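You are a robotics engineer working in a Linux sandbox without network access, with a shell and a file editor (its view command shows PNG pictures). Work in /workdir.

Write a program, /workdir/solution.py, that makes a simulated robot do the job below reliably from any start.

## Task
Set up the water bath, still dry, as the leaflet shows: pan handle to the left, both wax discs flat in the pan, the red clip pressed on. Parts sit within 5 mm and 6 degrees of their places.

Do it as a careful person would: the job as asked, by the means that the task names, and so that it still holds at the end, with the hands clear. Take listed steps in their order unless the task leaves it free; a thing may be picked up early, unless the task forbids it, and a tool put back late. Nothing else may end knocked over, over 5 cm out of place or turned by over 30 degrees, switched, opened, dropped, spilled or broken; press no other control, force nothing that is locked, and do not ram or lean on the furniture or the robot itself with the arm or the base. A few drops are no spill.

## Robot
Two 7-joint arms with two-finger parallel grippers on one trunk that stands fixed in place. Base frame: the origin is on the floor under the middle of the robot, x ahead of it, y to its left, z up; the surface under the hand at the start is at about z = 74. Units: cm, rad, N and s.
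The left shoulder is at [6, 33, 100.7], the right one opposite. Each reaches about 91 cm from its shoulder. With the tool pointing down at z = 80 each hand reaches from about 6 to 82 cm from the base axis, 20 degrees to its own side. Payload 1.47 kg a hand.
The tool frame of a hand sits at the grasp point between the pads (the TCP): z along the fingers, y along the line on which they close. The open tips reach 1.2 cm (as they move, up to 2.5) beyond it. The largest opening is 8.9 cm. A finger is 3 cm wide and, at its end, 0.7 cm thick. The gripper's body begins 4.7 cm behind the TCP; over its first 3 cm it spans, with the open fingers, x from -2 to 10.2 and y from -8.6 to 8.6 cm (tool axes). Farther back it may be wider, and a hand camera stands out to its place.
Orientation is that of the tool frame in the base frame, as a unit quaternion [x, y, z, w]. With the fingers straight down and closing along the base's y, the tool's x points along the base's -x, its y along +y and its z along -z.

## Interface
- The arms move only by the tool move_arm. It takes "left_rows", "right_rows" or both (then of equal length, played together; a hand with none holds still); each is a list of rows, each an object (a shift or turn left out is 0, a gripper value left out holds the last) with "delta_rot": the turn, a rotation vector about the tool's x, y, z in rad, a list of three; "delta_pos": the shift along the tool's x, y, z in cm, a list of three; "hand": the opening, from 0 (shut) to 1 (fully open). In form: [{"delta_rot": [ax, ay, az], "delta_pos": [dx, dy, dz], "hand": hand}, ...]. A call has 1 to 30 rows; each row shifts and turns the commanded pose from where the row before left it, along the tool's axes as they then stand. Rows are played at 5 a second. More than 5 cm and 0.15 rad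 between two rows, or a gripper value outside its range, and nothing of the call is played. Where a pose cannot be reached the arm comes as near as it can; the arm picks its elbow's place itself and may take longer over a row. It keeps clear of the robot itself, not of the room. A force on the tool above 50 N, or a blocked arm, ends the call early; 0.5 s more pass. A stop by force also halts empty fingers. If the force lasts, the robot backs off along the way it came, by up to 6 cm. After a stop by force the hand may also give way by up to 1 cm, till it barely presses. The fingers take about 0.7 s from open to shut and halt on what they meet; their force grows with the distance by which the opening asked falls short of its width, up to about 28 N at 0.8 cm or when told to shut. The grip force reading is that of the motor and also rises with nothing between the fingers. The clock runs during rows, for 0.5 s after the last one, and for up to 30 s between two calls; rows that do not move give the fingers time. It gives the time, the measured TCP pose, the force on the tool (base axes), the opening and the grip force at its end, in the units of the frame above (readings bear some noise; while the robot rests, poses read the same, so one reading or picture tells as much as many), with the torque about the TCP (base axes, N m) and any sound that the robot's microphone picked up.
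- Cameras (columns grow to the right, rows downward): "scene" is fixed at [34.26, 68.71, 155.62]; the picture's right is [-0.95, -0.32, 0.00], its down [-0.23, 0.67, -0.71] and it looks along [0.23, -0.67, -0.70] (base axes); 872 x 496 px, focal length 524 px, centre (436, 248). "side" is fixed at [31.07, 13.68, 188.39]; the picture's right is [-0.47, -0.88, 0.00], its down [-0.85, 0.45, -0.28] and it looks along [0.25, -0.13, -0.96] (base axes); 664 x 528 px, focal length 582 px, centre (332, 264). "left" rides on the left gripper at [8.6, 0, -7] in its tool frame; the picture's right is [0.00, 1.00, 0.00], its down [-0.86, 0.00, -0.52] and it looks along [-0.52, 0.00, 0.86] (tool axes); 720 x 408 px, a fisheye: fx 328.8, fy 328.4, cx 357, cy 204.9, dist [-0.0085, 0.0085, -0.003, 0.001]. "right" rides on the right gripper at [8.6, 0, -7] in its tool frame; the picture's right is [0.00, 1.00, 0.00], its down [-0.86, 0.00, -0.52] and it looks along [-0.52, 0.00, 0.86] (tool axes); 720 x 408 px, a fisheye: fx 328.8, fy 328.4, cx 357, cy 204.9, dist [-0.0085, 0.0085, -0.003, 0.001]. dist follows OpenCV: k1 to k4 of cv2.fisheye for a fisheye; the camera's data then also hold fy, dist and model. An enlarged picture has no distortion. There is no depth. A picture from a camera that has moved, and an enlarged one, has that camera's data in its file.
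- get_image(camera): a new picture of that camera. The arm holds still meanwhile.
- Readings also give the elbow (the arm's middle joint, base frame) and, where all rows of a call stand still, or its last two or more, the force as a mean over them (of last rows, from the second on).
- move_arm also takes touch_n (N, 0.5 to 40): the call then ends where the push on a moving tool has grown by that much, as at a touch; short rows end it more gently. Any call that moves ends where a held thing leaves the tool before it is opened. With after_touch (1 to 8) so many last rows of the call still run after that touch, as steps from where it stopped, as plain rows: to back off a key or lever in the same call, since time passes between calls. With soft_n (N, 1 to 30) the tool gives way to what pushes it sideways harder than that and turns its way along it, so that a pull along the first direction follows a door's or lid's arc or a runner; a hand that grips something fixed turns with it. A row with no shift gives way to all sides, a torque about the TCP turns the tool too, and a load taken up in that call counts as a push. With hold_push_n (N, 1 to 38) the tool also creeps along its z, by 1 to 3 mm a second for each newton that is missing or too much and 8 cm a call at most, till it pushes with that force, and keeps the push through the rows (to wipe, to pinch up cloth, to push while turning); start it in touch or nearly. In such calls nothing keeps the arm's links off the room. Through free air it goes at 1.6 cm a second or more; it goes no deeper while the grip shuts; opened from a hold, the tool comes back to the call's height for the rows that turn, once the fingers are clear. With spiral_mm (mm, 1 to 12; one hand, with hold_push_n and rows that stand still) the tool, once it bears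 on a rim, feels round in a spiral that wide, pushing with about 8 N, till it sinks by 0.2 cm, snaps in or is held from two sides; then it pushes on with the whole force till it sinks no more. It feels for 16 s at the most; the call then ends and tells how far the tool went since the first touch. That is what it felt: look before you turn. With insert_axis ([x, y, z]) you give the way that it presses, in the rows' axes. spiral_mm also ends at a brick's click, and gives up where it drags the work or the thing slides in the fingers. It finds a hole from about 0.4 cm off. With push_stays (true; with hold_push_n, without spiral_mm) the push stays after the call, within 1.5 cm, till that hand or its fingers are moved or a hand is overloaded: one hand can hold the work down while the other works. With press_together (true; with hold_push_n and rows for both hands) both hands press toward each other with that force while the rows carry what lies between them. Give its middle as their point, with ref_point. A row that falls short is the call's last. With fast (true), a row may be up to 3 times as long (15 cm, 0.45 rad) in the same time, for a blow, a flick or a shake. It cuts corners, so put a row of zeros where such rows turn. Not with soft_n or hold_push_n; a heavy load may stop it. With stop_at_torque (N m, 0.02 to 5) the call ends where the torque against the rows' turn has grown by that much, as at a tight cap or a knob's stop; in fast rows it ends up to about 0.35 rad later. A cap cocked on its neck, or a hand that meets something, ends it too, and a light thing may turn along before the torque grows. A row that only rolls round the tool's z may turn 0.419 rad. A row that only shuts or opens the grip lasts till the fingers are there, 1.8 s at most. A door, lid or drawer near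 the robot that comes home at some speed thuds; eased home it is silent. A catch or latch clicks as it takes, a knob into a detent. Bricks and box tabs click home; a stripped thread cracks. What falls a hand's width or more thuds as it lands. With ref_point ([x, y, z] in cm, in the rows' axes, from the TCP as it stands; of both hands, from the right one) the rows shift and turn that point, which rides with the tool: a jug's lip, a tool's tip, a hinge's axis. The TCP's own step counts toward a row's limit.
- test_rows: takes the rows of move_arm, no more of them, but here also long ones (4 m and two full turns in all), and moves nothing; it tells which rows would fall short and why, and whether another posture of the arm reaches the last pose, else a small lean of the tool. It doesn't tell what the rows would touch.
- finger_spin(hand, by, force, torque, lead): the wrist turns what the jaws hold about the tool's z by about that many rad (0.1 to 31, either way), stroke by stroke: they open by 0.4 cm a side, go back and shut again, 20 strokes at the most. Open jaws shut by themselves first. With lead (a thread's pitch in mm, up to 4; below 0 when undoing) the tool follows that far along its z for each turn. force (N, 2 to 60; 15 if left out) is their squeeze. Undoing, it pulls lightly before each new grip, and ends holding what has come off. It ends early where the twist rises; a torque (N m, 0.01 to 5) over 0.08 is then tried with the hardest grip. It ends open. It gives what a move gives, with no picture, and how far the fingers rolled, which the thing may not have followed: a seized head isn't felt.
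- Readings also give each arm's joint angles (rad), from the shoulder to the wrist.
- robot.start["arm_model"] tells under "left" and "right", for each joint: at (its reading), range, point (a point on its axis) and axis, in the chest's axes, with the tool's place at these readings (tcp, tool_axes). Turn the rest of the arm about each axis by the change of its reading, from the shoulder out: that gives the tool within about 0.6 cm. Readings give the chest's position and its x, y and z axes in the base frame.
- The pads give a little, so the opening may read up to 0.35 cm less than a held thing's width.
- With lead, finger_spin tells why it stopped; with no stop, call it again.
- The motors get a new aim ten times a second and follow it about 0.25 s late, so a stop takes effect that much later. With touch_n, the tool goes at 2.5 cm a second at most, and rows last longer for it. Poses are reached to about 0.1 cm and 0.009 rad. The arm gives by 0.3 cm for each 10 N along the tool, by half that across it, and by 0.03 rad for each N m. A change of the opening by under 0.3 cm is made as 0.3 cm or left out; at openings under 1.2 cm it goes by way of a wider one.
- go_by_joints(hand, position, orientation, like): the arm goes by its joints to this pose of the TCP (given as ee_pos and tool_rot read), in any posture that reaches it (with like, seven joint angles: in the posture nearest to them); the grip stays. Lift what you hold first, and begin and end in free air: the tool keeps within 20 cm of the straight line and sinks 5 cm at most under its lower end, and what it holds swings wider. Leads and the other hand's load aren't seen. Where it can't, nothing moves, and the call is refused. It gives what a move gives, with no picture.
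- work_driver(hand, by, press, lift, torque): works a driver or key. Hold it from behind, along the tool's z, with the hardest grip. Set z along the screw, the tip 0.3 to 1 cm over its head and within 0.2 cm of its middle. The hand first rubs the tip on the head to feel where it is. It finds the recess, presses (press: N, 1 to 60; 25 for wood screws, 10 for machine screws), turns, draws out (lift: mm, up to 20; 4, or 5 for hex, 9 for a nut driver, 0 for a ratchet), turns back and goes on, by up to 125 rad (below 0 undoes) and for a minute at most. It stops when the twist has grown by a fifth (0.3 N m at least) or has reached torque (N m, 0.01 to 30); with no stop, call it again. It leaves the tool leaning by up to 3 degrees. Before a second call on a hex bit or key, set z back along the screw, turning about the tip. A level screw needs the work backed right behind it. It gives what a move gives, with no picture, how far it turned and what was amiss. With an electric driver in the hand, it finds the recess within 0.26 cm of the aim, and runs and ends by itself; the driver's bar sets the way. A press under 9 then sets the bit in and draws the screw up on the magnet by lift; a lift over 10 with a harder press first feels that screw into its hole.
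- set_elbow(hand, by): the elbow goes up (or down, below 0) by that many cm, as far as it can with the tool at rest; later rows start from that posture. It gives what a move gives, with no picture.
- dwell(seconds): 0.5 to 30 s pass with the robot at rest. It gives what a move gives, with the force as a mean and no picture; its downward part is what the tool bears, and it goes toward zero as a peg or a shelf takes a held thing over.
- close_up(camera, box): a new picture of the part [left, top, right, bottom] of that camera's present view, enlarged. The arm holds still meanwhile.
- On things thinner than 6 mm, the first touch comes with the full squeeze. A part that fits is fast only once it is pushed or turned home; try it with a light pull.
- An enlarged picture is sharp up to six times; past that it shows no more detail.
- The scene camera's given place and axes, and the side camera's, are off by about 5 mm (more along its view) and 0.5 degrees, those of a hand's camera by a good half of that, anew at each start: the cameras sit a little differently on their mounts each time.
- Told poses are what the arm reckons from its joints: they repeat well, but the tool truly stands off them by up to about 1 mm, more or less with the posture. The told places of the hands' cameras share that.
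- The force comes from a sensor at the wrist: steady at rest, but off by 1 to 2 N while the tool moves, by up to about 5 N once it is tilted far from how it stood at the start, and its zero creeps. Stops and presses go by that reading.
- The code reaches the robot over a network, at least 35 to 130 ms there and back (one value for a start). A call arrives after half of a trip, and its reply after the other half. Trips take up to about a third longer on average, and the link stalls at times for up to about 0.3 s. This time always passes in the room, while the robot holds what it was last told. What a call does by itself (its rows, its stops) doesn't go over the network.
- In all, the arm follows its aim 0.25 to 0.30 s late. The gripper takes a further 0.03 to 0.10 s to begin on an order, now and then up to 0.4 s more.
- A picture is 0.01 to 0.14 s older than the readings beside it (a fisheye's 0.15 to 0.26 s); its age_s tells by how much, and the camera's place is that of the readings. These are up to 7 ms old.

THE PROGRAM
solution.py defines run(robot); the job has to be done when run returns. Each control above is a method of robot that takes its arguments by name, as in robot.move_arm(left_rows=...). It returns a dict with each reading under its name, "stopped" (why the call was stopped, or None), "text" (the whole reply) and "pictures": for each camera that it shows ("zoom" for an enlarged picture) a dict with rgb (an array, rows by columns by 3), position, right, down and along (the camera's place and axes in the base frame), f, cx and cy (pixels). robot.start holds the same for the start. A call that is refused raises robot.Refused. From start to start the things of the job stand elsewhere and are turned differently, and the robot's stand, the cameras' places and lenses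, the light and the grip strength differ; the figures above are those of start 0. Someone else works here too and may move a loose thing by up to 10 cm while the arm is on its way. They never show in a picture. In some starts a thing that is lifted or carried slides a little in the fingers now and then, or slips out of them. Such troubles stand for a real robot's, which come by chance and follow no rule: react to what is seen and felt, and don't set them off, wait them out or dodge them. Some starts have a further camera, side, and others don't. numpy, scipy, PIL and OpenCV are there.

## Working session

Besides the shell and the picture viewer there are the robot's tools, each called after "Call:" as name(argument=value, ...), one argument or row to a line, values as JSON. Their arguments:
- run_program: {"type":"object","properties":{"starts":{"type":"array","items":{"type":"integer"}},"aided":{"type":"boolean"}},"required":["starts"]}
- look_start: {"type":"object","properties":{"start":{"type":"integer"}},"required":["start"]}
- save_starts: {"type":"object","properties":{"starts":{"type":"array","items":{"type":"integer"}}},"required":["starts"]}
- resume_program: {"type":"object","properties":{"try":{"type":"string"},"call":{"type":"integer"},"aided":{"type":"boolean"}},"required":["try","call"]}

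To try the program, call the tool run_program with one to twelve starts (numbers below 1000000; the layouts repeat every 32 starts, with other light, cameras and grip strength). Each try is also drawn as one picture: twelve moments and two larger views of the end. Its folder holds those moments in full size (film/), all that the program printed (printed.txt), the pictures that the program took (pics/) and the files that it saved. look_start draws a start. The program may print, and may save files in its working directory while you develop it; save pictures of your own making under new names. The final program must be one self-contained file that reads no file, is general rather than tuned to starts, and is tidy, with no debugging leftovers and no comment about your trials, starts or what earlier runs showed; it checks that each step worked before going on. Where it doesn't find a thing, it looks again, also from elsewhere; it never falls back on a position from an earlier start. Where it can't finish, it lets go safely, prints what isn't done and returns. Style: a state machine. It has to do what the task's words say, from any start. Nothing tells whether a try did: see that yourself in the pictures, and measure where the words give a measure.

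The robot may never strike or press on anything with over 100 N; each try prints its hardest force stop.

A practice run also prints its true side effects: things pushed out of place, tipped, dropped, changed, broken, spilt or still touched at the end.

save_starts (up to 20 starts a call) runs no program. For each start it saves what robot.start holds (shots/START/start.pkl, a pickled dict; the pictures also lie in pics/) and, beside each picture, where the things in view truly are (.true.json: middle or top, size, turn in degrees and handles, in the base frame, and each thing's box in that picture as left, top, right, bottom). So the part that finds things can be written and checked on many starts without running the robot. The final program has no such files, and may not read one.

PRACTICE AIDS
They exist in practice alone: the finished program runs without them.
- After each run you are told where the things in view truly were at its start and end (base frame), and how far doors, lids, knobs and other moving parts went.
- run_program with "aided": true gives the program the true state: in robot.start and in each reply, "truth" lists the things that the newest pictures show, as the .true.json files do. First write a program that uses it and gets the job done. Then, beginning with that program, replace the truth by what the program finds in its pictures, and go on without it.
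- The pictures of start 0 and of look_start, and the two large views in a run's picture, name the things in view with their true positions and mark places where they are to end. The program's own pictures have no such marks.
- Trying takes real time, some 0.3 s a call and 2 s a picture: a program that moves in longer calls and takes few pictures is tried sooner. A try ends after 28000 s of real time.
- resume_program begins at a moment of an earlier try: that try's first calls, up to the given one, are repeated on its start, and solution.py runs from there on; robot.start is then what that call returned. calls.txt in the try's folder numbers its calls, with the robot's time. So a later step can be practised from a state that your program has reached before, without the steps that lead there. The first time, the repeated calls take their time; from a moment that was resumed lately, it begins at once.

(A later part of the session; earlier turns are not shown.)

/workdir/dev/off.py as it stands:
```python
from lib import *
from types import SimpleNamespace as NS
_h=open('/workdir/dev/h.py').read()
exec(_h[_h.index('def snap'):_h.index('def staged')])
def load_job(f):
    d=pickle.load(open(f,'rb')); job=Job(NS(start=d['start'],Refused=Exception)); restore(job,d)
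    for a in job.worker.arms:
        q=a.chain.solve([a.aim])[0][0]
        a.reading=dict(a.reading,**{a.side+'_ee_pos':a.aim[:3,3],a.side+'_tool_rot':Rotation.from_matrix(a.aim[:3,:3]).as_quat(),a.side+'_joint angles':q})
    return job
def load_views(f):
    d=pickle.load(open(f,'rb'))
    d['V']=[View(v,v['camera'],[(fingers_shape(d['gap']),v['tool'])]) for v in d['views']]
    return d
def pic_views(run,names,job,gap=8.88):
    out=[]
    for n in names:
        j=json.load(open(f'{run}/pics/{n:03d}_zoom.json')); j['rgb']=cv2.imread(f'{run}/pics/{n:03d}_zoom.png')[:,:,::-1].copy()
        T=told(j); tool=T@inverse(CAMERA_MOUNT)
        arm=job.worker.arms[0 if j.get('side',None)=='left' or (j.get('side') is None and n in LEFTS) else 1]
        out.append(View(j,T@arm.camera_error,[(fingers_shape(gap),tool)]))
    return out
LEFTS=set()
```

```bash
cd /workdir; cat dev/fin.py; cat dev/h.py; python3 dev/fin.py 042; python3 dev/fin.py 040
```

```text
# final errors as the program sees them: to the warmer's axis / to the base
import sys,glob; sys.path.insert(0,'/workdir/dev')
from off import *
for pat in sys.argv[1:]:
  for d in sorted(glob.glob(f'/workdir/runs/{pat}_*')):
    f=glob.glob(d+'/s*_FINISH.pkl')
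    if not f: continue
    job=load_job(f[0]); sc=job.scene
    if not all(p.placed for p in sc.parts): print(d[14:],'incomplete'); continue
    W=sc.warmer.pose; true=np.array([np.round((W[0,3]-3)/5)*5+3,np.round((W[1,3]-3)/5)*5+3])
    out=[]
    for p in sc.parts[:6]:
        c=apply(p.pose,p.shape.centre*(p is sc.pan))[:2]-(W[:3,:3]@p.shape.centre*(p is sc.pan))[:2]
        out.append(f'{p.name[:3]} {np.linalg.norm(c-W[:2,3]):.2f}/{np.linalg.norm(c-p.base.pose[:2,3]):.2f}')
    log=open(d+'/dev.txt').read()
    print(d[14:],'Werr',(W[:2,3]-true).round(2),*out,'adj',log.count(' ADJUST'),'nud',log.count(' NUDGE'))

# ---- development harness
import pickle,time as _t,os,traceback
np.set_printoptions(precision=2,suppress=True,linewidth=170)
OPT=__OPT__
_log=open('dev.txt','w'); _jl=open('joints.txt','w')
def D(*a): print(*a,file=_log,flush=True)
def vec(T): return np.r_[T[:3,3],rotvec(T[:3,:3])/DEG]
class Rec:
    def __init__(s,r): s._r=r; s.start=r.start; s.Refused=r.Refused; s.n=0; s.clock=0; s.truth=None; s.views=[]
    def __getattr__(s,n):
        f=getattr(s._r,n)
        def g(**k):
            r=f(**k); s.n+=1; s.clock=r.get('clock',s.clock)
            if r.get('truth'): s.truth=r['truth']
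            if n in('move_arm','go_by_joints'):
                side='left' if 'left_rows' in k or k.get('hand')=='left' else 'right'; print(s.n,side,*r[side+'_ee_pos'],*r[side+'_tool_rot'],*r[side+'_joint angles'],*r[side+'_elbow'],r[side+'_finger_gap'],*r[side+'_contact_force'],file=_jl,flush=True)
            snd=[l for l in r['text'].split('\n') if l.startswith('heard')]
            if r.get('stopped') or snd:
                side='left' if 'left_rows' in k else 'right'
                D(f'   #{s.n} {n} stop:',(r.get('stopped') or '').replace('the force on the tool changed by as much as was asked; the commanded pose now lies on the row\'s line, as far along as the tool got','touch'),snd,np.array(r.get(side+'_contact_force',[])))
            return r
        return g
_fit=fit_shape; FITS=[]
def fit_shape(shape,start,views,others=(),*a,**k):
    f=_fit(shape,start,views,others,*a,**k); FITS.append((shape,start,views,others,f)); del FITS[:-40]; return f
def overlay(v,shape,T,others,out=420):
    px=project_edges(shape.edges[visible_edges(shape,T,v,others)],T,v)[1]; k=out/max(v.size)
    im=np.clip(cv2.resize(v.rgb,None,fx=k,fy=k,interpolation=cv2.INTER_AREA)*1.3,0,255).astype(np.uint8)
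    for u in (px+.5)*k-.5: cv2.circle(im,(int(u[0]*16),int(u[1]*16)),12,(0,255,0),-1,cv2.LINE_AA,4)
    c=np.zeros((out,out,3),np.uint8); c[:im.shape[0],:im.shape[1]]=im[:out,:out]; return c[:,:,::-1]
def traced(cls,name):
    f=getattr(cls,name)
    def g(self,*a,**k):
        global DEPTH
        if not DEPTH: FITS.clear()
        DEPTH+=1; part=a[0] if a and name!='measure_grip' else self.held; before=part.pose; grip=self.grip
        try: return f(self,*a,**k)
        finally:
            DEPTH-=1; mine=[x for x in FITS if x[0] is part.shape]; n=ROBOT.n
            if mine:
                sh,st,vs,oth,ft=min(mine,key=lambda x:separation(x[4].pose,part.pose)[0]) if part.pose is not before else max(mine,key=lambda x:x[4].score)
                ch=vec(inverse(grip.tool)@self.grip.tool) if name=='measure_grip' else np.r_[part.pose[:3,3]-before[:3,3],rotvec(part.pose[:3,:3]@before[:3,:3].T)/DEG]
                D(f'  #{n} {name} {part.name}',round(float(ft.score),2),np.array(ft.scores),ft.count,'d',ch,'at',part.pose[:3,3],f'tilt {tilt(ft.pose)/DEG:.1f} hd {heading(part.pose)/DEG:.1f}')
                cv2.imwrite(f'v{n:03d}_{name[:4]}_{part.name[:5].strip()}.jpg',np.hstack([overlay(v,sh,ft.pose,oth) for v in vs]))
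                if OPT.get('views'): pickle.dump(dict(part=part.name,start=st,pose=ft.pose,views=[dict(rgb=v.rgb,f=v.f,cx=v.centre[0]+.5,cy=v.centre[1]+.5,camera=v.camera,tool=v.covers[0][1]) for v in vs],gap=self.arm.gap,scene=snap(JOB)),open(f'v{n:03d}_{name[:4]}_{part.name[:5].strip()}.pkl','wb'))
    setattr(cls,name,g)
DEPTH=0
_mv=Arm.move
def move(a,targets,*x,**k):
    r=_mv(a,targets,*x,**k)
    if not r: print('   miss',a.tool[:3,3]-a.aim[:3,3],rotvec(a.tool[:3,:3]@a.aim[:3,:3].T)/DEG,file=_jl,flush=True)
    return r
Arm.move=move
for _n in('inspect','glance','measure_grip'): traced(Worker,_n)
_w=Worker.watch
def watch(self):
    FITS.clear(); part=self.held; b0=part.base.pose; p0=self.arm.tool@inverse(self.grip.tool)
    try: return _w(self)
    finally:
        ims=[]
        for p,T0_ in((part,p0),(part.base,b0)):
            mine=[x for x in FITS if x[0] is p.shape]
            if mine and mine[0][2]:
                sh,st,vs,oth,ft=min(mine,key=lambda x:separation(x[4].pose,p.pose)[0])
                D(f'  #{ROBOT.n} watch {p.name}',round(float(ft.score),2),np.array(ft.scores),ft.count,'d',np.r_[ft.pose[:3,3]-T0_[:3,3],rotvec(ft.pose[:3,:3]@T0_[:3,:3].T)/DEG],f'spread {ft.spread:.3f}',[v.eye.round(0) for v in vs] if p is part else '')
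                ims.append(np.hstack([overlay(v,sh,ft.pose,oth) for v in vs]))
        if ims:
            cv2.imwrite(f'v{ROBOT.n:03d}_watch_{part.name[:5].strip()}.jpg',np.vstack(ims))
            if OPT.get('views'): pickle.dump(dict(part=part.name,start=p0,base=b0,hand=self.arm.tool,hgap=self.arm.gap,views=[dict(rgb=v.rgb,f=v.f,cx=v.centre[0]+.5,cy=v.centre[1]+.5,camera=v.camera,tool=v.covers[0][1]) for v in vs],gap=FULL_GAP,scene=snap(JOB)),open(f'v{ROBOT.n:03d}_watch.pkl','wb'))
Worker.watch=watch
_fp=Worker.find_parts
def find_parts(self,views):
    before=snap(JOB); r=_fp(self,views)
    if not r: pickle.dump(dict(views=[dict(rgb=v.rgb,f=v.f,cx=v.centre[0]+.5,cy=v.centre[1]+.5,camera=v.camera,tool=v.covers[0][1]) for v in views],gap=FULL_GAP,scene=before,start=START),open(f'survey{ROBOT.n:03d}.pkl','wb'))
    return r
Worker.find_parts=find_parts
def snap(job):
    w,sc=job.worker,job.scene; allp=[sc.warmer]+sc.parts
    ix=lambda p:None if p is None else allp.index(p)
    H=lambda h:h and (h.arm.side,h.grasp.tool,h.grasp.width,h.place,h.gap,h.standoff,h.cost)
    return dict(parts=[(p.pose,p.placed) for p in allp],leaf=sc.leaflet and (sc.leaflet[0] is LEAFLET,sc.leaflet[1]),part=ix(job.part),held=ix(w.held),grip=w.grip and (w.grip.tool,w.grip.width),
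      arm=w.arm and w.arm.side,arms=[(a.aim,a.camera_error,a.calibrated) for a in w.arms],move=job.move and (H(job.move.pick),H(job.move.put)),put=H(job.put),to_seat=job.to_seat,snapped=job.snapped,foreseen=[ix(p) for p in job.foreseen])
def restore(job,d):
    w,sc=job.worker,job.scene; allp=[sc.warmer]+sc.parts; A={a.side:a for a in w.arms}
    P=lambda i:None if i is None else allp[i]
    H=lambda h:h and Hold(A[h[0]],Grasp(h[1],h[2]),*h[3:])
    for p,(T,pl) in zip(allp,d['parts']): p.pose,p.placed=T,pl
    sc.leaflet=d['leaf'] and (LEAFLET if d['leaf'][0] else LEAFLET_ROOM,d['leaf'][1]); job.part=P(d['part']); w.held=P(d['held']); w.grip=d['grip'] and Grasp(*d['grip'])
    w.arm=A.get(d['arm']); job.move=d['move'] and Move(*map(H,d['move'])); job.put=H(d['put']); job.to_seat=d['to_seat']; job.snapped=d.get('snapped',False); job.measured=d['parts'][0][0] is not None; job.foreseen={P(i) for i in d['foreseen']}
    for a,x in zip(w.arms,d['arms']): a.aim,a.camera_error,a.calibrated=x
def hdesc(h): return f"{h.arm.side[0]} w{h.grasp.width} g{h.gap:.1f} c{h.cost:.1f} sl{angle_between(h.tool[:3,2],-EZ)/DEG:.0f} at{h.tool[:3,3]} cam{np.arctan2(h.tool[1,0],h.tool[0,0])/DEG:.0f}"
def staged(state):
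    f=getattr(Job,state.name.lower())
    def g(self):
        pickle.dump(dict(snap(self),state=state.name,start=START),open(f's{ROBOT.n:03d}_{state.name}.pkl','wb'))
        D(f'#{ROBOT.n} t{ROBOT.clock:.0f} w{_t.time()-T0:.0f} cpu{_t.process_time():.0f} {state.name} {self.part.name if self.part else ""}')
        if OPT.get('until')==(state.name,self.part and self.part.name): return State.END
        try: r=f(self)
        except Exception as e: D('  !!',repr(e),[(a.joints,a.aim[:3,3]) for a in self.worker.arms if a is self.worker.arm]); raise
        if state is State.PLAN and self.move: D('  plan',self.to_seat,round(self.move.cost,1),hdesc(self.move.pick),'->',hdesc(self.move.put))
        if state is State.SURVEY: D('  leaf',self.scene.leaflet[0] is LEAFLET,'cal',[(a.calibrated,vec(a.camera_error)) for a in self.worker.arms],[p.name for p in self.scene.parts if p.pose is None])
        if state is State.CHECK and r is not State.PLAN: D('  err',(inverse(self.scene.seat(self.part))@self.part.pose)[:3,3],np.array(self.part.errors(self.scene.seat(self.part)))/[1,DEG])
        if state is State.FINISH: D('  * FINAL',*[f"{p.name[:3]}:{p.errors(self.scene.seat(p))[0]:.2f}/{p.errors(self.scene.seat(p))[1]/DEG:.1f}" if p.placed else p.name[:3]+':NO' for p in self.scene.parts])
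        return r
    setattr(Job,state.name.lower(),g)
def run(robot):
    global ROBOT,JOB,START,T0
    T0=_t.time(); ROBOT=Rec(robot); state=State.START
    d=OPT.get('resume') and pickle.load(open(OPT['resume'],'rb'))
    START=d['start'] if d else dict({k:v for k,v in robot.start.items() if k not in('pictures','truth')},pictures={s:dict(robot.start['pictures'][s],rgb=np.zeros(robot.start['pictures'][s]['rgb'].shape[:2]+(0,))) for s in('left','right')})
    ROBOT.start=START; JOB=Job(ROBOT)
    if d:
        ROBOT.n=int(os.path.basename(OPT['resume'])[1:].split('_')[0]); restore(JOB,d); state=State[OPT.get('state',d['state'])]
        r=robot.start if 'left_ee_pos' in robot.start else ROBOT.dwell(seconds=.5)
        for a in JOB.worker.arms: a.reading=r
    globals().update(OPT.get('set',{}))
    for s in State:
        if s is not State.END: staged(s)
    if 'setup' in globals(): setup(JOB)
    try: (experiment(JOB) if 'experiment' in globals() else JOB.run(state))
    except Exception: D(traceback.format_exc()); print(traceback.format_exc()[-600:])
    D(f'end #{ROBOT.n} t{ROBOT.clock:.0f} w{_t.time()-T0:.0f}')
042_start64 incomplete
042_start65 Werr [-0.08 -0.03] pot 0.03/0.03 tri 0.15/0.12 col 0.12/0.13 pan 0.16/0.10 low 0.15/0.06 upp 0.17/0.03 adj 0 nud 0
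042_start66 Werr [-0.03  0.03] pot 0.18/0.18 tri 0.07/0.12 col 0.00/0.18 pan 0.05/0.04 low 0.14/0.14 upp 0.16/0.15 adj 0 nud 1
042_start67 Werr [-0.03 -0.06] pot 0.11/0.11 tri 0.09/0.04 col 0.15/0.11 pan 0.30/0.17 low 0.36/0.04 upp 0.35/0.22 adj 0 nud 0
042_start68 Werr [-0.07 -0.  ] pot 0.31/0.31 tri 0.15/0.19 col 0.16/0.16 pan 0.30/0.16 low 0.21/0.28 upp 0.16/0.25 adj 0 nud 2
042_start70 Werr [ 0.03 -0.04] pot 0.12/0.12 tri 0.17/0.07 col 0.12/0.10 pan 0.21/0.18 low 0.25/0.06 upp 0.16/0.09 adj 1 nud 1
042_start71 Werr [-0.07 -0.05] pot 0.22/0.22 tri 0.07/0.15 col 0.04/0.21 pan 0.27/0.29 low 0.22/0.47 upp 0.13/0.19 adj 0 nud 3
042_start72 Werr [-0.01  0.02] pot 0.12/0.12 tri 0.13/0.03 col 0.14/0.17 pan 0.22/0.23 low 0.09/0.11 upp 0.16/0.07 adj 0 nud 1
042_start74 Werr [-0.05 -0.08] pot 0.12/0.12 tri 0.03/0.13 col 0.26/0.15 pan 0.49/0.23 low 0.12/0.39 upp 0.53/0.08 adj 0 nud 2
042_start76 Werr [ 0.03 -0.02] pot 0.14/0.14 tri 0.14/0.04 col 0.09/0.18 pan 0.29/0.23 low 0.28/0.23 upp 0.31/0.14 adj 0 nud 3
042_start78 Werr [ 0.03 -0.13] pot 0.26/0.26 tri 0.25/0.10 col 0.21/0.11 pan 0.08/0.28 low 0.35/0.26 upp 0.33/0.26 adj 0 nud 5
042_start81 incomplete
040_start13 Werr [-0.01 -0.02] pot 0.05/0.05 tri 0.03/0.07 col 0.18/0.18 pan 0.10/0.13 low 0.24/0.14 upp 0.33/0.22 adj 0 nud 1
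040_start18 Werr [0.02 0.02] pot 0.19/0.19 tri 0.17/0.08 col 0.18/0.13 pan 0.13/0.16 low 0.41/0.21 upp 0.14/0.09 adj 0 nud 1
040_start19 Werr [0.   0.01] pot 0.15/0.15 tri 0.10/0.05 col 0.26/0.16 pan 0.06/0.31 low 0.37/0.39 upp 0.36/0.27 adj 2 nud 1
040_start37 Werr [0.04 0.04] pot 0.25/0.25 tri 0.06/0.24 col 0.08/0.21 pan 0.20/0.21 low 0.21/0.04 upp 0.18/0.03 adj 0 nud 0
040_start41 Werr [-0.09 -0.07] pot 0.13/0.13 tri 0.07/0.10 col 0.35/0.32 pan 0.15/0.29 low 0.29/0.18 upp 0.34/0.21 adj 2 nud 1
040_start43 Werr [-0.18 -0.08] pot 0.13/0.13 tri 0.09/0.04 col 0.35/0.45 pan 0.17/0.18 low 0.29/0.15 upp 0.33/0.21 adj 3 nud 3
040_start44 Werr [-0.05  0.01] pot 0.16/0.16 tri 0.18/0.15 col 0.18/0.10 pan 0.12/0.17 low 0.35/0.36 upp 0.13/0.15 adj 0 nud 3
040_start50 Werr [-0.07 -0.  ] pot 0.07/0.07 tri 0.13/0.11 col 0.05/0.09 pan 0.07/0.11 low 0.27/0.17 upp 0.19/0.14 adj 0 nud 2
040_start52 Werr [-0.07 -0.16] pot 0.07/0.07 tri 0.07/0.07 col 0.26/0.20 pan 0.29/0.13 low 0.56/0.29 upp 0.68/0.42 adj 2 nud 1
040_start9 incomplete
```

```bash
cd /workdir; ls runs/042_start74 | grep -v '^v[0-9]\|^s[0-9]'; cat runs/042_start74/printed.txt; grep -n "pan\|NUDGE\|FINAL" runs/042_start74/dev.txt | cut -c1-220 | tail -50
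```

```text
calls.txt
dev.txt
film
film.png
joints.txt
pics
printed.txt
solution.py
survey079.pkl
survey098.pkl
carry: the left arm let it fall
carry: the left arm let it fall
The water bath is set up.
74:#209 t380 w519 cpu62 CHECK pan
75:  #216 inspect pan 0.75 [0.75 0.75] 1055 d [-0.05 -0.01 -0.   -0.05  0.32 -0.09] at [ 54.11 -34.82  76.01] tilt 32.9 hd 94.0
76:#216 t395 w533 cpu63 PLAN pan
78:#216 t395 w538 cpu65 PICK pan
79:  #219 glance pan 0.76 [0.76] 544 d [-0.08  0.02  0.   -0.    0.    0.  ] at [ 54.04 -34.81  76.01] tilt 32.9 hd 94.0
80:  #226 measure_grip pan 0.8 [0.8] 441 d [-0.06  0.08 -0.08 -0.14 -1.23 -2.2 ] at [ 54.62 -38.34  82.65] tilt 32.2 hd 91.4
81:#226 t412 w556 cpu66 CARRY pan
82:  #230 measure_grip pan 0.76 [0.76] 440 d [-0.02 -0.   -0.03 -0.12 -0.34 -0.26] at [63.04  2.95 89.21] tilt 0.3 hd -90.6
84:#233 t425 w576 cpu67 PLACE pan
85:  #237 measure_grip pan 0.76 [0.76] 405 d [-0.03  0.01  0.04 -0.14 -0.08 -0.11] at [62.97  3.01 84.  ] tilt 0.4 hd -90.2
87:#241 t444 w602 cpu68 CHECK pan
88:  #248 inspect pan 0.78 [0.76 0.79] 993 d [-0.08  0.05  0.05 -0.13 -0.05 -0.27] at [62.97  3.03 83.2 ] tilt 0.0 hd -90.5
90:#248 t459 w615 cpu69 CHOOSE pan
106:  #308 inspect pan 0.76 [0.75 0.78] 994 d [ 0.02 -0.   -0.04 -0.   -0.    0.01] at [62.99  3.03 83.16] tilt 0.0 hd -90.4
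117:  #337 glance pan 0.72 [0.72] 341 d [ 0.02  0.03  0.   -0.   -0.    0.  ] at [63.01  3.06 83.16] tilt 0.0 hd -90.4
132:  #371 glance pan 0.59 [0.59] 320 d [-0.13 -0.05 -0.    0.    0.   -0.  ] at [62.88  3.01 83.16] tilt 0.0 hd -90.4
138:#382 t729 w876 cpu90 NUDGE upper wax disc
144:#395 t756 w908 cpu92 NUDGE upper wax disc
151:  #415 inspect pan 0.77 [0.75 0.79] 998 d [-0.04 -0.05 -0.01 -0.    0.   -0.68] at [62.83  2.95 83.15] tilt 0.0 hd -91.1
160:  #437 glance pan 0.75 [0.75] 300 d [ 0.06  0.05  0.   -0.   -0.   -0.  ] at [62.9   3.01 83.15] tilt 0.0 hd -91.1
163:  #445 watch pan 0.8 [0.81 0.8 ] 526 d [-0.05  0.    0.06 -0.   -0.   -0.07] spread 0.021 
175:  #491 inspect pan 0.77 [0.75 0.79] 835 d [ 0.08  0.02 -0.05  0.    0.   -0.13] at [62.92  3.01 83.14] tilt 0.0 hd -91.3
200:  #562 inspect pan 0.77 [0.76 0.79] 813 d [-0.06  0.39  0.01  0.    0.   -0.94] at [62.86  3.4  83.15] tilt 0.0 hd -92.3
205:  * FINAL pot:0.15/0.5 tri:0.11/0.0 col:0.24/0.2 pan:0.38/2.1 low:0.19/0.0 upp:0.29/0.0 cli:0.00/0.0 the:0.03/0.0
```

```bash
cd /workdir; cat src/20_shapes.py; cat dev/s.py
```

```text
# ---------------------------------------------------------------------------------------------
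# The things and the hand.  A part's origin is the middle of its foot.  In the finished bath all
# parts have the warmer's axes: x to the robot's right, y away from it.
# ---------------------------------------------------------------------------------------------

PLATE_TOP, BOARD_THICKNESS = 5.75, 1.3
PAN_FLARE, TAB_X, TAB_TOP = 0.087, 4.635, 10.2
SLOT_X, EYE_X, CLIP_TOP = 0.962, -0.83, 2.2
STEM_LENGTH = 7.6

WARMER = Shape([Tube(0, 6.43, 4.9, PLATE_TOP - 0.1, rims="ot", sides=False),
                box(both(7.47), both(7.47), (0.53, 4.92), "outline", bevel=0.5),
                box((2.4, 4.5), (-8.8, -7.4), (1.4, 3.5), "none")], 0.5)
BOARD = Shape([box(both(38), (-17, 15), (-BOARD_THICKNESS, 0))], 1.0)
TABLE = Shape([box(both(90), (-21, 60), (-9, -BOARD_THICKNESS), "none")])
BLOCK = Shape([box((12, 15), (8, 11), (0, 4.6))], 0.2)
PEG = Shape([box((14.35, 14.65), (0.8, 2.2), (0, 1.9))], 0.1)
ON_PEG = [pose((14.5 - SLOT_X, 1.5, 0.65))]
IN_BLOCK = [pose((13.6, 9.4, STEM_LENGTH + z)) for z in (0.3, 0.9, 1.5)]


def leaflet_shape(half_width, height=26.5):
    """The leaning leaflet; its origin is the middle of its front lower edge."""
    depth = 0.71 * height
    face = [(x, y, z) for x in both(half_width) for y, z in ((0, 0), (depth, height))]
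    return Shape([Hull(face + [(x, depth + 1, 0) for x in both(half_width)], "outline")], 1.0)


LEAFLET = leaflet_shape(21)
LEAFLET_ROOM, LEAFLET_ROOM_PLACE = leaflet_shape(38), pose((0, 16, -BOARD_THICKNESS))

POT = Shape([Tube(6.9, 7.16, 5.7, 5.92, rims="ot it", sides=False),
             Tube(6.9, 7.05, 0.5, 5.7, rims=""),
             Tube(0, 6.9, 0, 0.25, rims="", sides=False)]
            + [box(both(1.54), (s * 7.0, s * 8.73), (3.75, 5.1), "outline", bevel=0.15)
               for s in both(1)], 0.5)
TRIVET = Shape([Tube(2.575, 3.79, 0, 1.62)]
               + [box((3.5, 6.5), both(0.27), (0, 1.6), yaw=k * 120 * DEG) for k in range(3)], 0.3)
COLLAR = Shape([Tube(4.58, 7.6, 0.8, 1.04, rims="ot it", sides=False),
                Tube(6.2, 6.7, 0, 0.8, rims="", sides=False)]
               + [Tube(0, 0.78, 1.04, 2.72, at=(0, s * 6.4), rims="ot") for s in both(1)], 0.4,
               marks=[Tube(4.39, 5, 0.75, 1, rims="ib", sides=False)])
PAN = Shape([Tube(4.23, 4.48, 8.2, 8.41, rims="ot it", sides=False),
             Tube(0, 3.7, 0, 0.22, rims="", sides=False)]
            + [Tube(3.6 + PAN_FLARE * z, 3.73 + PAN_FLARE * z, z, z + 2, rims="", sides=False)
               for z in (0.3, 2.3, 4.3, 6.2)]
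            + [Hull(np.vstack([box_corners((4.487, 4.783), both(0.68), (7.1, TAB_TOP - 0.18)),
                               box_corners((4.487, 4.783), both(0.5), (TAB_TOP,))])),
               box((-14.45, -5.83), both(0.87), (7.14, 8.51), "outline", bevel=0.25),
               box((-6, -4.3), both(0.59), (7.75, 7.98))], 0.25,
            marks=[Hull(np.vstack([3.75 * ring_points(48), 4.48 * ring_points(48) + 8.41 * EZ]), "outline"),
                   Tube(3.57, 5, 0.27, 1, rims="ib", sides=False)])
DISC = Shape([Tube(0, 2.6, 0.15, 1.45, sides=False), Tube(0, 2.45, 0, 1.6, sides=False)], 0.3)
CLIP = Shape([box((0.274, 1.65), both(1.18), (0, CLIP_TOP)),
              prism([(x, s * y) for x, y in ((0.32, 0.8), (-1.23, 0.8), (-1.63, 0.4))
                     for s in both(1)], 1.03, CLIP_TOP + 0.03)], 0.12,
             marks=[Tube(0, 0.47, 1, CLIP_TOP + 0.03, at=(EYE_X, 0), rims="ot", sides=False)])
THERMOMETER = Shape([Tube(0, 1.89, 0, 1.22), Tube(0, 0.42, -1.0, 0.02, rims=""),
                     Tube(0, 0.14, 0.5 - STEM_LENGTH, -0.5, rims=""),
                     Hull(np.vstack([0.14 * ring_points(12) + (0.5 - STEM_LENGTH) * EZ,
                                     [-STEM_LENGTH * EZ]]), "outline")], 0.2)

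FULL_GAP, PAD_CORNER = 8.9, 1.4
CAMERA_MOUNT = pose((8.625, 0, -7.09), turn(-31.144 * DEG * EY) @ turn(90 * DEG * EZ))
HAND_BODY = Hull(np.vstack([box_corners(both(2.3), both(5.05), (-4.7,)),
                            box_corners(both(3.8), both(5.05), (-16,))]), "none")
WRIST = [box((-5.8, -3.3), both(1.6), (-12, -8.2), "none"),
         Hull(apply(CAMERA_MOUNT, box_corners(both(1.5), both(1.5), (-2.9, 0.2))), "none"),
         Hull(np.vstack([box_corners((3, 4), both(0.7), (-13.2, -11.6)),
                         box_corners((8.5, 10), both(0.7), (-10, -8.2))]), "none"),
         Tube(0, 4.8, -21, -15, rims="", sides=False),
         prism(10 * ring_points(8)[:, :2], -30, -20, "none")]


def finger_reach(gap):
    """How far the fingertips stand beyond the TCP at an opening."""
    return np.sqrt(5.5 ** 2 - (gap / 2 - 0.9) ** 2) - 3.04


def finger_solids(gap, side):
    y, tip = gap / 2, finger_reach(gap)

    def slab(half_outline, y0, y1):
        return Hull([(s * x, side * (y + dy), tip - depth) for x, depth in half_outline
                     for s in both(1) for dy in (y0, y1)], "outline")

    def link(joints, radius, half_width, shows):
        return Hull([(x, side * (cy + a), cz + b) for x in both(half_width) for cy, cz in joints
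                     for a, b, _ in radius * ring_points(12)], shows)

    pivot = (y + 2.6, tip - 6.05)
    inner_pivot = (y + 1.09, tip - 4.58)
    swing = unit(np.subtract(pivot, (3.5, -9.09)))
    knuckle = pivot + 1.6 * swing[::-1] * [1, -1] - 0.5 * swing
    return [slab([(1.57, 3.99), (1.57, 0.37), (1.46, 0.11), (1.2, 0)], 0.2, 0.69),
            slab([(1.545, 3.86), (1.545, 0.33), (1.3, 0.09)], 0.01, 0.2),
            slab([(0.73, 4.2), (0.73, 1.38), (0.63, 1.01), (0.37, 0.75), (0, 0.65)], 0.69, 1.4),
            link([inner_pivot, (2, -7.59)], 0.6, 1.32, "outline"),
            link([inner_pivot, pivot], 0.68, 0.9, "none"),
            link([pivot, knuckle, (4.5, -9.09)], 0.7, 0.7, "none")]


@lru_cache(maxsize=None)
def _hand_shape(gap, whole):
    return Shape(finger_solids(gap, 1) + finger_solids(gap, -1) + [HAND_BODY] + WRIST * whole, 0.15)


def fingers_shape(gap):
    """What the hand's own camera can see of it."""
    return _hand_shape(round(float(gap), 2), False)


def hand_shape(gap):
    """All that must keep clear of things."""
    return _hand_shape(round(float(gap), 1), True)

# short digest of dev.txt:  s.py RUN [RUN..]
import sys,glob,re
for pat in sys.argv[1:]:
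  for f in sorted(glob.glob(f'/workdir/runs/{pat}*/dev.txt'),key=lambda f:int(re.search(r'start(\d+)',f)[1])):
    out=[]; name=''
    for l in open(f):
        l=l.rstrip()
        if l.startswith('#'):
            w=l.split(); name=' '.join(w[5:])[:5].strip()
            if w[4] in('RECOVER','ADJUST','NUDGE'): out.append(f'{w[0]}{w[4][:3]}')
        elif l.startswith('  err'):
            v=re.findall(r'\[([^\]]*)\]',l)[1].split(); out.append(f'{name}:{float(v[0]):.2f}/{float(v[1]):.1f}')
        elif l.startswith('  plan False'): out.append(f'via({name})')
        elif l.startswith('  !!'): out.append('!!'+l[5:].split(' [(')[0][:110])
        elif l.startswith('  leaf'):
            if 'leaf False' in l or 'False_' in l or not l.endswith('[]'): out.append('SURVEY?'+l[:13]+l[l.rindex('['):])
        elif l.startswith('  *'): out.append(l[3:])
        elif l.startswith('end'): out.append(l)
        elif 'Traceback' in l: out.append('CRASH')
    print(f.split('/')[-2],' '.join(out))
```

```bash
cd /workdir; sed -n 170,206p runs/042_start74/dev.txt | cut -c1-260; for d in runs/042_* runs/040_*; do echo $d $(grep "inspect pan" $d/dev.txt | tail -1 | cut -c1-140); done
```

```text
#459 t869 w1050 cpu98 PRESS clip
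   #462 move_arm stop: stopped in row 7 (right hand): touch [] [-0.3 -0.4  0.9]
   #472 move_arm stop:  ['heard: snap'] [-2.8 -4.8 26.9]
#477 t889 w1093 cpu99 REVIEW clip
  #484 inspect collar 0.91 [0.92 0.9 ] 324 d [ 0.01  0.03 -0.01 -0.   -0.    0.17] at [63.01  3.15 86.46] tilt 0.0 hd -89.9
  #491 inspect pan 0.77 [0.75 0.79] 835 d [ 0.08  0.02 -0.05  0.    0.   -0.13] at [62.92  3.01 83.14] tilt 0.0 hd -91.3
  #497 inspect upper wax disc 0.85 [0.84 0.86] 228 d [0.07 0.07 0.05 0.   0.   0.  ] at [62.83  3.05 85.18] tilt 0.0 hd 149.6
  #504 inspect clip 0.85 [0.87 0.83] 396 d [-0.02 -0.01  0.08 -0.    0.   -0.09] at [62.82 -0.67 91.87] tilt 0.0 hd -91.4
#504 t926 w1125 cpu102 CHOOSE clip
#504 t926 w1125 cpu102 CHECK thermometer
  #511 inspect thermometer 0.79 [0.8  0.77] 338 d [-0.02 -0.04  0.07 -1.39 -0.59  0.14] at [ 53.   -12.46  77.29] tilt 90.5 hd 24.0
#511 t942 w1137 cpu103 PLAN thermometer
  plan True 1.6 r w3.78 g5.4 c0.2 sl36 at[ 53.39 -13.27  78.72] cam112 -> r w3.78 g4.5 c0.7 sl55 at[63.18 -1.24 95.96] cam-76
#511 t942 w1138 cpu103 PICK thermometer
  #515 glance thermometer 0.82 [0.82] 130 d [ 0.05 -0.05 -0.   -0.    0.   -0.01] at [ 53.05 -12.51  77.29] tilt 90.5 hd 24.0
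  #522 measure_grip thermometer 0.81 [0.81] 144 d [ 0.13 -0.01  0.01  0.13 -1.12 -0.19] at [ 54.46 -15.73  82.15] tilt 91.6 hd 25.8
#522 t962 w1154 cpu104 CARRY thermometer
  #525 measure_grip thermometer 0.79 [0.79] 144 d [-0.08 -0.01  0.07 -0.19 -0.87  0.3 ] at [ 62.88   0.12 103.09] tilt 0.8 hd 133.3
  #527 glance clip 0.85 [0.85] 179 d [ 0.01  0.04  0.   -0.    0.   -0.  ] at [62.83 -0.63 91.87] tilt 0.0 hd -91.4
#528 t972 w1167 cpu104 ALIGN thermometer
  #536 watch thermometer 0.69 [0.68 0.7 ] 271 d [-0.08  0.13  0.01  2.89  0.72  0.  ] spread 0.121 [array([ 63.,  18., 112.]), array([ 45.,  18., 111.])]
  #536 watch clip 0.79 [0.84 0.75] 427 d [-0.03 -0.   -0.05  0.   -0.    0.04] spread 0.014 
#537 t989 w1188 cpu105 PLACE thermometer
   #540 move_arm stop: stopped in row 7 (right hand): touch [] [-0.1 -0.8  0.5]
#543 t1008 w1222 cpu105 CHECK thermometer
  #549 inspect thermometer 0.86 [0.92 0.82] 209 d [-0.01  0.02 -0.03  0.1   0.13  0.  ] at [62.74  0.57 95.  ] tilt 0.0 hd 133.3
  err [-0.36 -0.09 -0.03] [0.38 0.  ]
#549 t1018 w1230 cpu106 CHOOSE thermometer
#549 t1018 w1230 cpu106 REVIEW thermometer
  #555 inspect collar 0.84 [0.86 0.83] 314 d [-0.01  0.02  0.    0.    0.   -0.07] at [63.    3.17 86.46] tilt 0.0 hd -90.0
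  #562 inspect pan 0.77 [0.76 0.79] 813 d [-0.06  0.39  0.01  0.    0.   -0.94] at [62.86  3.4  83.15] tilt 0.0 hd -92.3
  #568 inspect upper wax disc 0.86 [0.84 0.87] 232 d [-0.05  0.37 -0.03  0.    0.    0.  ] at [62.78  3.41 85.16] tilt 0.0 hd 149.6
  #574 inspect thermometer 0.86 [0.92 0.82] 213 d [-0.02  0.01  0.02 -0.   -0.   -0.  ] at [62.73  0.57 95.02] tilt 0.0 hd -92.3
#574 t1059 w1267 cpu109 CHOOSE thermometer
#574 t1059 w1267 cpu109 FINISH thermometer
  * FINAL pot:0.15/0.5 tri:0.11/0.0 col:0.24/0.2 pan:0.38/2.1 low:0.19/0.0 upp:0.29/0.0 cli:0.00/0.0 the:0.03/0.0
end #577 t1066 w1271
runs/042_start64 #573 inspect pan 0.8 [0.81 0.79] 977 d [-0.01 -0.01 -0.01 -0. -0. -0.02] at [62.84 -6.67 83.18] tilt 0.0 hd -90.0
runs/042_start65 #767 inspect pan 0.76 [0.77 0.75] 819 d [ 0.01 -0.04 0.02 -0. 0. -0.21] at [62.79 7.83 83.22] tilt 0.0 hd -90.4
runs/042_start66 #928 inspect pan 0.76 [0.76 0.75] 822 d [ 0.03 -0.02 -0.04 -0. 0. -0.8 ] at [67.93 8.08 83.09] tilt 0.0 hd -90.4
runs/042_start67 #677 inspect pan 0.76 [0.76 0.76] 816 d [-0.03 -0.32 0.07 -0. 0. 0.17] at [63.08 2.64 83.23] tilt 0.0 hd -89.2
runs/042_start68 #643 inspect pan 0.77 [0.77 0.76] 823 d [ 0.09 0.14 -0.04 -0. 0. 1.01] at [63.04 3.29 83.13] tilt 0.0 hd -89.6
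runs/042_start70 #784 inspect pan 0.73 [0.74 0.72] 821 d [ 0. -0.16 -0.03 -0. 0. 0.93] at [68.11 12.76 83.18] tilt 0.0 hd -88.7
runs/042_start71 #585 inspect pan 0.74 [0.73 0.75] 849 d [-0.01 0.29 0.01 0. 0. -0.33] at [62.95 -1.78 83.12] tilt 0.0 hd -90.3
runs/042_start72 #646 inspect pan 0.75 [0.76 0.74] 826 d [-0.02 -0.11 -0.09 -0. 0. 0.41] at [63.16 2.94 83.11] tilt 0.0 hd -90.6
runs/042_start74 #562 inspect pan 0.77 [0.76 0.79] 813 d [-0.06 0.39 0.01 0. 0. -0.94] at [62.86 3.4 83.15] tilt 0.0 hd -92.3
runs/042_start76 #628 inspect pan 0.8 [0.8 0.8] 842 d [-0.02 0.26 -0.01 0. 0. -0.13] at [62.99 -1.73 83.15] tilt 0.0 hd -90.6
runs/042_start78 #857 inspect pan 0.75 [0.74 0.75] 825 d [-0.07 -0.07 0.15 0. 0. -0.36] at [63.12 2.82 83.13] tilt 0.0 hd -88.2
runs/042_start81
runs/040_start13 #453 inspect pan 0.78 [0.79 0.76] 806 d [ 0.03 0.02 0.02 -0. 0. 0.54] at [68.1 -1.97 83.26] tilt 0.0 hd -89.7
runs/040_start15 #602 inspect pan 0.76 [0.78 0.74] 882 d [ 0.18 0.09 -0.17 0. 0. 0.27] at [63.05 -6.76 83.08] tilt 0.0 hd -89.3
runs/040_start16 #510 inspect pan 0.74 [0.71 0.76] 864 d [-0.04 -0.05 -0.01 -0. 0. -0.16] at [62.87 3.11 83.08] tilt 0.0 hd -91.0
runs/040_start18 #466 inspect pan 0.81 [0.8 0.82] 865 d [ 0.04 -0.2 -0.01 -0. -0. 2.64] at [63.18 -7.11 83.15] tilt 0.0 hd -88.4
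runs/040_start19 #669 inspect pan 0.77 [0.76 0.78] 836 d [ 0.01 -0.18 0.01 -0. -0. 1.24] at [68.12 -2. 83.09] tilt 0.0 hd -87.8
runs/040_start37 #416 inspect pan 0.76 [0.77 0.76] 817 d [ 0.07 0.19 0.08 -0. -0. 0.73] at [63.02 3.23 83.11] tilt 0.0 hd -89.5
runs/040_start41 #573 inspect pan 0.75 [0.73 0.77] 828 d [-0.07 -0. -0.05 0.28 0.21 0.08] at [62.77 2.98 83.11] tilt 0.0 hd -90.2
runs/040_start43 #618 inspect pan 0.75 [0.76 0.74] 814 d [-0.09 0.03 -0.02 0.24 0.07 0.31] at [62.67 2.93 83.1 ] tilt 0.0 hd -89.6
runs/040_start44 #573 inspect pan 0.64 [0.65 0.64] 815 d [-0.06 -0.19 0.16 0. -0. -1.31] at [62.97 -1.98 83.28] tilt 0.0 hd -91.0
runs/040_start50 #455 inspect pan 0.78 [0.78 0.79] 853 d [0.05 0.12 0.02 0. 0. 0.75] at [63.08 -6.94 83.08] tilt 0.0 hd -88.4
runs/040_start52 #550 inspect pan 0.74 [0.75 0.72] 819 d [-0.04 -0.1 0.05 0.02 0.18 0.38] at [62.82 12.58 83.12] tilt 0.0 hd -90.0
runs/040_start9 #2068 inspect pan 0.78 [0.78 0.78] 836 d [-0.01 0. 0.01 0. -0. 0.01] at [62.84 3.32 83.29] tilt 0.0 hd -89.1
```

```bash
cd /workdir; for d in runs/03[5-9]_* runs/04*; do if grep -q " ADJUST" $d/dev.txt 2>/dev/null; then echo "== $d"; grep -A14 " ADJUST" $d/dev.txt | grep -v "CHOOSE\|PLACE\|REVIEW\|^--" | grep "ADJUST\|measure_grip\|!!\|inspect \(pan\|pot\|col\|tri\)" | sed -E 's/ [0-9.]+ \[[0-9. ]+\] [0-9]+ d/ d/; s/ w[0-9]+ cpu[0-9]+//' | cut -c1-150 | head -24; fi; done | head -150
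```

```text
== runs/036_start1
#484 t868 ADJUST pan
  #497 measure_grip pan d [ 0.17  0.03 -0.09 -3.57  0.03  0.85] at [63.63  7.79 83.59] tilt 3.9 hd -90.4
  #508 inspect collar d [ 0.12 -0.08  0.05  0.   -0.   -0.42] at [63.18  7.63 86.42] tilt 0.0 hd -90.7
  #514 inspect pan d [ 0.18 -0.12  0.11  0.2  -0.08 -0.18] at [63.23  7.56 83.19] tilt 0.0 hd -89.9
#520 t929 ADJUST collar
#520 t929 ADJUST pan
  #531 measure_grip pan d [ 0.09  0.03  0.02 -3.82 -0.43  2.37] at [63.82  7.84 83.75] tilt 3.8 hd -87.6
  #542 inspect collar d [ 0.07  0.08 -0.   -0.   -0.   -0.07] at [63.26  7.71 86.42] tilt 0.0 hd -90.7
  #548 inspect pan d [-0.05  0.03  0.08  0.17 -0.06 -1.2 ] at [63.15  7.8  83.2 ] tilt 0.0 hd -91.1
== runs/036_start2
#655 t1171 ADJUST pan
  !! Lost('the fingers met something on their way to the pan') [(array([ 0.45,  0.62, -0.17,  1.16,  0.09,  1.37,  0.72]), array([66.13, 11.43, 97.39]
== runs/036_start4
#328 t624 ADJUST pan
  #339 measure_grip pan d [ 0.12  0.07 -0.08 -3.5   0.17  1.15] at [63.62  3.26 83.74] tilt 3.4 hd -91.0
  #350 inspect collar d [ 0.14 -0.   -0.08  0.    0.   -0.47] at [63.34  2.91 86.42] tilt 0.0 hd 89.8
  #357 inspect pan d [ 0.16  0.01 -0.05  0.22 -0.13  0.17] at [63.29  3.04 83.15] tilt 0.0 hd -89.7
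#363 t677 ADJUST collar
  #382 measure_grip upper wax disc d [-0.17  0.    0.04  0.03 -0.25  0.  ] at [43.64 20.17 80.84] tilt 31.5 hd 179.8
  #386 measure_grip upper wax disc d [-0.    0.   -0.   -0.    0.04 -0.  ] at [63.28  3.03 94.32] tilt 0.2 hd 0.4
  #391 measure_grip upper wax disc d [ 0.   -0.   -0.   -0.08 -0.1  -0.01] at [63.22  3.08 94.35] tilt 0.3 hd 30.2
#627 t1116 ADJUST pan
  !! Lost('the pan is not where it was') [(array([ 0.1 ,  0.45,  0.5 ,  1.5 , -0.25,  1.2 , -1.46]), array([59.25,  5.19, 97.31]))]
== runs/036_start7
#513 t876 ADJUST pan
  #526 measure_grip pan d [-0.   -0.13  0.11  3.26  0.81  0.57] at [63.62 -1.87 83.82] tilt 3.3 hd -91.4
  #539 inspect collar d [-0.06  0.02  0.02 -0.    0.    0.11] at [63.07 -1.82 86.41] tilt 0.0 hd -89.9
  #547 inspect pan d [ 0.03  0.05  0.05  0.09 -0.08 -0.04] at [63.1  -1.87 83.14] tilt 0.0 hd -90.1
== runs/039_start13
#196 t363 ADJUST collar
  #210 measure_grip collar d [ 0.02 -0.02 -0.07  0.07  0.11  0.23] at [68.15 -1.75 87.25] tilt 0.4 hd 90.4
  #221 inspect collar d [-0.08  0.01  0.05  0.22  0.15 -0.17] at [68.   -1.97 86.39] tilt 0.0 hd 89.9
  #228 inspect pan d [-0.02  0.02 -0.06  0.    0.    0.07] at [ 55.73 -33.07  75.36] tilt 0.0 hd 96.9
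  #238 measure_grip pan d [ 0.01  0.07 -0.13  0.24  0.3  -0.23] at [ 56.05 -32.5   82.78] tilt 0.3 hd 96.6
#597 t1072 ADJUST pan
  #610 measure_grip pan d [ 0.22  0.01 -0.34  0.01  0.55  0.16] at [68.2  -1.97 83.92] tilt 0.2 hd -90.5
  #621 inspect collar d [-0.06 -0.08 -0.01  0.    0.   -0.16] at [68.04 -1.97 86.42] tilt 0.0 hd 89.9
  #628 inspect pan d [-0.01  0.14 -0.02  0.34 -0.19 -0.25] at [68.07 -1.9  83.1 ] tilt 0.0 hd -90.1
== runs/039_start14
#511 t921 ADJUST pan
  #524 measure_grip pan d [ 0.11 -0.01 -0.18 -0.14  0.33 -0.1 ] at [63.37  3.13 84.01] tilt 0.4 hd -90.3
  #534 inspect collar d [-0.01  0.01 -0.08  0.    0.   -0.  ] at [63.29  3.03 86.39] tilt 0.0 hd 90.4
  #540 inspect pan d [ 0.04  0.04 -0.02  0.08 -0.06 -0.04] at [63.25  2.97 83.15] tilt 0.0 hd -90.0
== runs/039_start17
#198 t370 ADJUST collar
  #210 measure_grip collar d [ 0.05 -0.05 -0.18 -0.23  0.22 -0.13] at [62.93  8.23 87.18] tilt 0.2 hd 89.7
  #221 inspect collar d [ 0.06  0.04  0.07 -0.   -0.1   0.03] at [63.11  8.1  86.35] tilt 0.0 hd 90.4
  #229 inspect pan d [-0.06  0.06  0.02  0.26  0.16  0.27] at [ 53.57 -29.68  76.22] tilt 37.8 hd 55.2
  #239 measure_grip pan d [-0.12  0.06 -0.02 -0.17  0.01 -2.2 ] at [ 54.66 -33.88  82.23] tilt 38.0 hd 53.0
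== runs/039_start20
#670 t1198 ADJUST pan
  #683 measure_grip pan d [-0.07 -0.01  0.04 -0.26 -0.13  0.16] at [63.02 12.59 84.02] tilt 0.4 hd -89.3
  #693 inspect collar d [-0.03  0.   -0.    0.    0.    0.06] at [63.15 12.82 86.4 ] tilt 0.0 hd 89.8
  #699 inspect pan d [ 0.02 -0.06 -0.02  0.03  0.06  0.14] at [63.1  12.91 83.08] tilt 0.0 hd -90.1
== runs/039_start9
#128 t244 ADJUST pot
  #139 measure_grip pot d [ 0.02 -0.05 -0.2  -0.22 -0.26 -0.11] at [62.97  3.14 81.77] tilt 0.4 hd -87.2
  #151 inspect pot d [-0.03  0.09 -0.11  0.25 -0.   -0.53] at [62.96  3.   81.07] tilt 0.0 hd -90.2
  #157 inspect trivet d [ 0.   -0.01 -0.15  0.   -0.   -0.15] at [49.89 19.76 75.39] tilt 0.0 hd -1.3
  #167 measure_grip trivet d [-0.02  0.01 -0.03  0.49  0.04  0.21] at [49.82 19.81 79.86] tilt 0.2 hd -1.4
#503 t914 ADJUST collar
#503 t914 ADJUST pan
  #516 measure_grip pan d [ 0.06 -0.12 -0.16  0.09  0.14 -0.9 ] at [62.33  2.24 84.05] tilt 0.1 hd -91.8
  #527 inspect collar d [ 0.12  0.04 -0.07  0.    0.    0.23] at [62.62  2.5  86.42] tilt 0.0 hd -90.4
  #534 inspect pan d [-0.06  0.    0.   -0.31  0.02  0.07] at [62.74  2.76 83.19] tilt 0.0 hd -90.0
== runs/040_start19
#557 t952 ADJUST collar
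#557 t952 ADJUST pan
  #571 measure_grip pan d [ 0.11 -0.06 -0.19  0.46 -0.72 -0.79] at [68.08 -1.65 83.9 ] tilt 0.7 hd -92.8
  #583 inspect collar d [ 0.01 -0.08 -0.07  0.    0.   -0.24] at [68.19 -1.79 86.33] tilt 0.0 hd 89.5
  #589 inspect pan d [ 0.02  0.04 -0.02  0.02 -0.12  0.93] at [68.1  -1.82 83.08] tilt 0.0 hd -89.1
== runs/040_start41
#544 t1002 ADJUST pan
  #557 measure_grip pan d [ 0.02 -0.15 -0.01 -1.12 -0.27  0.7 ] at [62.92  3.39 84.01] tilt 0.7 hd -88.0
  #567 inspect collar d [-0.01  0.11 -0.07  0.   -0.    0.17] at [62.83  3.27 86.39] tilt 0.0 hd 90.5
  #573 inspect pan d [-0.07 -0.   -0.05  0.28  0.21  0.08] at [62.77  2.98 83.11] tilt 0.0 hd -90.2
#585 t1072 ADJUST collar
== runs/040_start43
#531 t927 ADJUST pan
  #542 measure_grip pan d [-0.04 -0.18 -0.07 -1.26 -0.73  0.4 ] at [62.68  2.61 84.03] tilt 1.0 hd -90.8
  !! Trouble('the pan sits badly in the fingers') [(array([ 0.31,  0.36,  0.24,  1.79, -0.02,  0.74, -0.55]), array([58.81,  1.  , 92.54]))]
  #570 inspect collar d [ 0.06  0.08  0.03 -0.   -0.    0.2 ] at [62.73  3.01 86.42] tilt 0.0 hd 89.9
  #577 inspect pan d [-0.19  0.27 -0.89  0.1   0.99  3.21] at [62.51  2.87 83.14] tilt 0.0 hd -87.7
#589 t1016 ADJUST pan
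  #601 measure_grip pan d [-0.11  0.19  0.02  0.28 -0.71 -2.48] at [62.35  2.94 84.03] tilt 0.9 hd -89.9
  #612 inspect collar d [-0.27 -0.06 -0.06  0.   -0.   -0.18] at [62.47  2.95 86.36] tilt 0.0 hd 89.7
  #618 inspect pan d [-0.09  0.03 -0.02  0.24  0.07  0.31] at [62.67  2.93 83.1 ] tilt 0.0 hd -89.6
#630 t1083 ADJUST collar
== runs/040_start52
#462 t838 ADJUST pan
  #473 measure_grip pan d [-0.08 -0.15  0.04 -4.07  7.8  -0.67] at [62.67 13.53 84.33] tilt 8.6 hd -91.0
  !! Trouble('the pan sits badly in the fingers') [(array([ 0.19,  0.23,  0.19,  1.97,  0.11,  0.7 , -0.8 ]), array([58.88, 10.74, 92.52]))]
  #502 inspect collar d [-0.09 -0.14 -0.03 -0.    0.   -0.37] at [62.82 12.6  86.37] tilt 0.0 hd 89.6
  #508 inspect pan d [-0.   -1.08 -1.27 -8.6  -0.18  2.53] at [62.65 12.51 83.13] tilt 0.0 hd -88.5
#520 t939 ADJUST pan
  #532 measure_grip pan d [-0.11  0.19  0.    0.35 -0.48 -2.34] at [62.53 12.51 83.97] tilt 1.1 hd -90.3
  #544 inspect collar d [-0.09  0.07  0.05 -0.    0.    0.69] at [62.73 12.67 86.42] tilt 0.0 hd 90.3
  #550 inspect pan d [-0.04 -0.1   0.05  0.02  0.18  0.38] at [62.82 12.58 83.12] tilt 0.0 hd -90.0
== runs/040_start9
#422 t768 ADJUST collar
  #440 measure_grip thermometer d [ 0.1   0.02 -0.2   0.04 -3.17 -0.06] at [53.31 37.81 82.06] tilt 93.7 hd -87.7
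  #443 measure_grip thermometer d [-0.03 -0.02  0.02 -0.08 -0.03  0.14] at [ 62.74   0.34 103.11] tilt 0.2 hd -105.9
#499 t919 ADJUST pan
  #510 measure_grip pan d [ 0.08 -0.17 -0.01 -0.49 -0.06 -1.33] at [62.88  3.41 84.03] tilt 0.5 hd -92.2
  !! Trouble('the pan sits badly in the fingers') [(array([ 0.44,  0.35,  0.08,  1.79,  0.07,  0.74, -0.61]), array([59.11,  1.68, 92.51]))]
  #539 inspect collar d [-0.15  0.1   0.1  -0.   -0.    0.06] at [62.8   3.32 86.51] tilt 0.0 hd 89.7
  #546 inspect pan d [-0.26  0.09 -0.74 -0.27  0.5  -3.45] at [62.65  3.46 83.27] tilt 0.0 hd -95.7
#559 t1019 ADJUST pan
  #572 measure_grip pan d [ 0.52  0.16  0.01 -0.86 -0.47  7.42] at [62.64  3.5  84.18] tilt 1.1 hd -88.4
  #582 inspect collar d [ 0.09 -0.05 -0.1   0.    0.   -0.06] at [62.9   3.27 86.41] tilt 0.0 hd 89.7
  #588 inspect pan d [ 0.01  0.   -0.07 -0.06 -0.18  0.15] at [62.91  3.23 83.15] tilt 0.0 hd -89.7
== runs/042_start70
#259 t523 ADJUST collar
  #271 measure_grip collar d [-0.03 -0.02 -0.    0.14  0.49 -0.39] at [68.05 12.41 87.35] tilt 0.1 hd 89.9
  #281 inspect collar d [ 0.07 -0.04  0.06  0.14 -0.04 -0.12] at [68.12 12.84 86.44] tilt 0.0 hd 89.8
  #289 inspect pan d [ 0.01 -0.01  0.    0.   -0.   -0.02] at [64.26 -8.6  75.34] tilt 0.0 hd 86.3
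  #299 measure_grip pan d [-0.12 -0.16 -0.06 -0.62 -0.28  1.04] at [63.94 -6.66 82.59] tilt 0.8 hd 87.0
```

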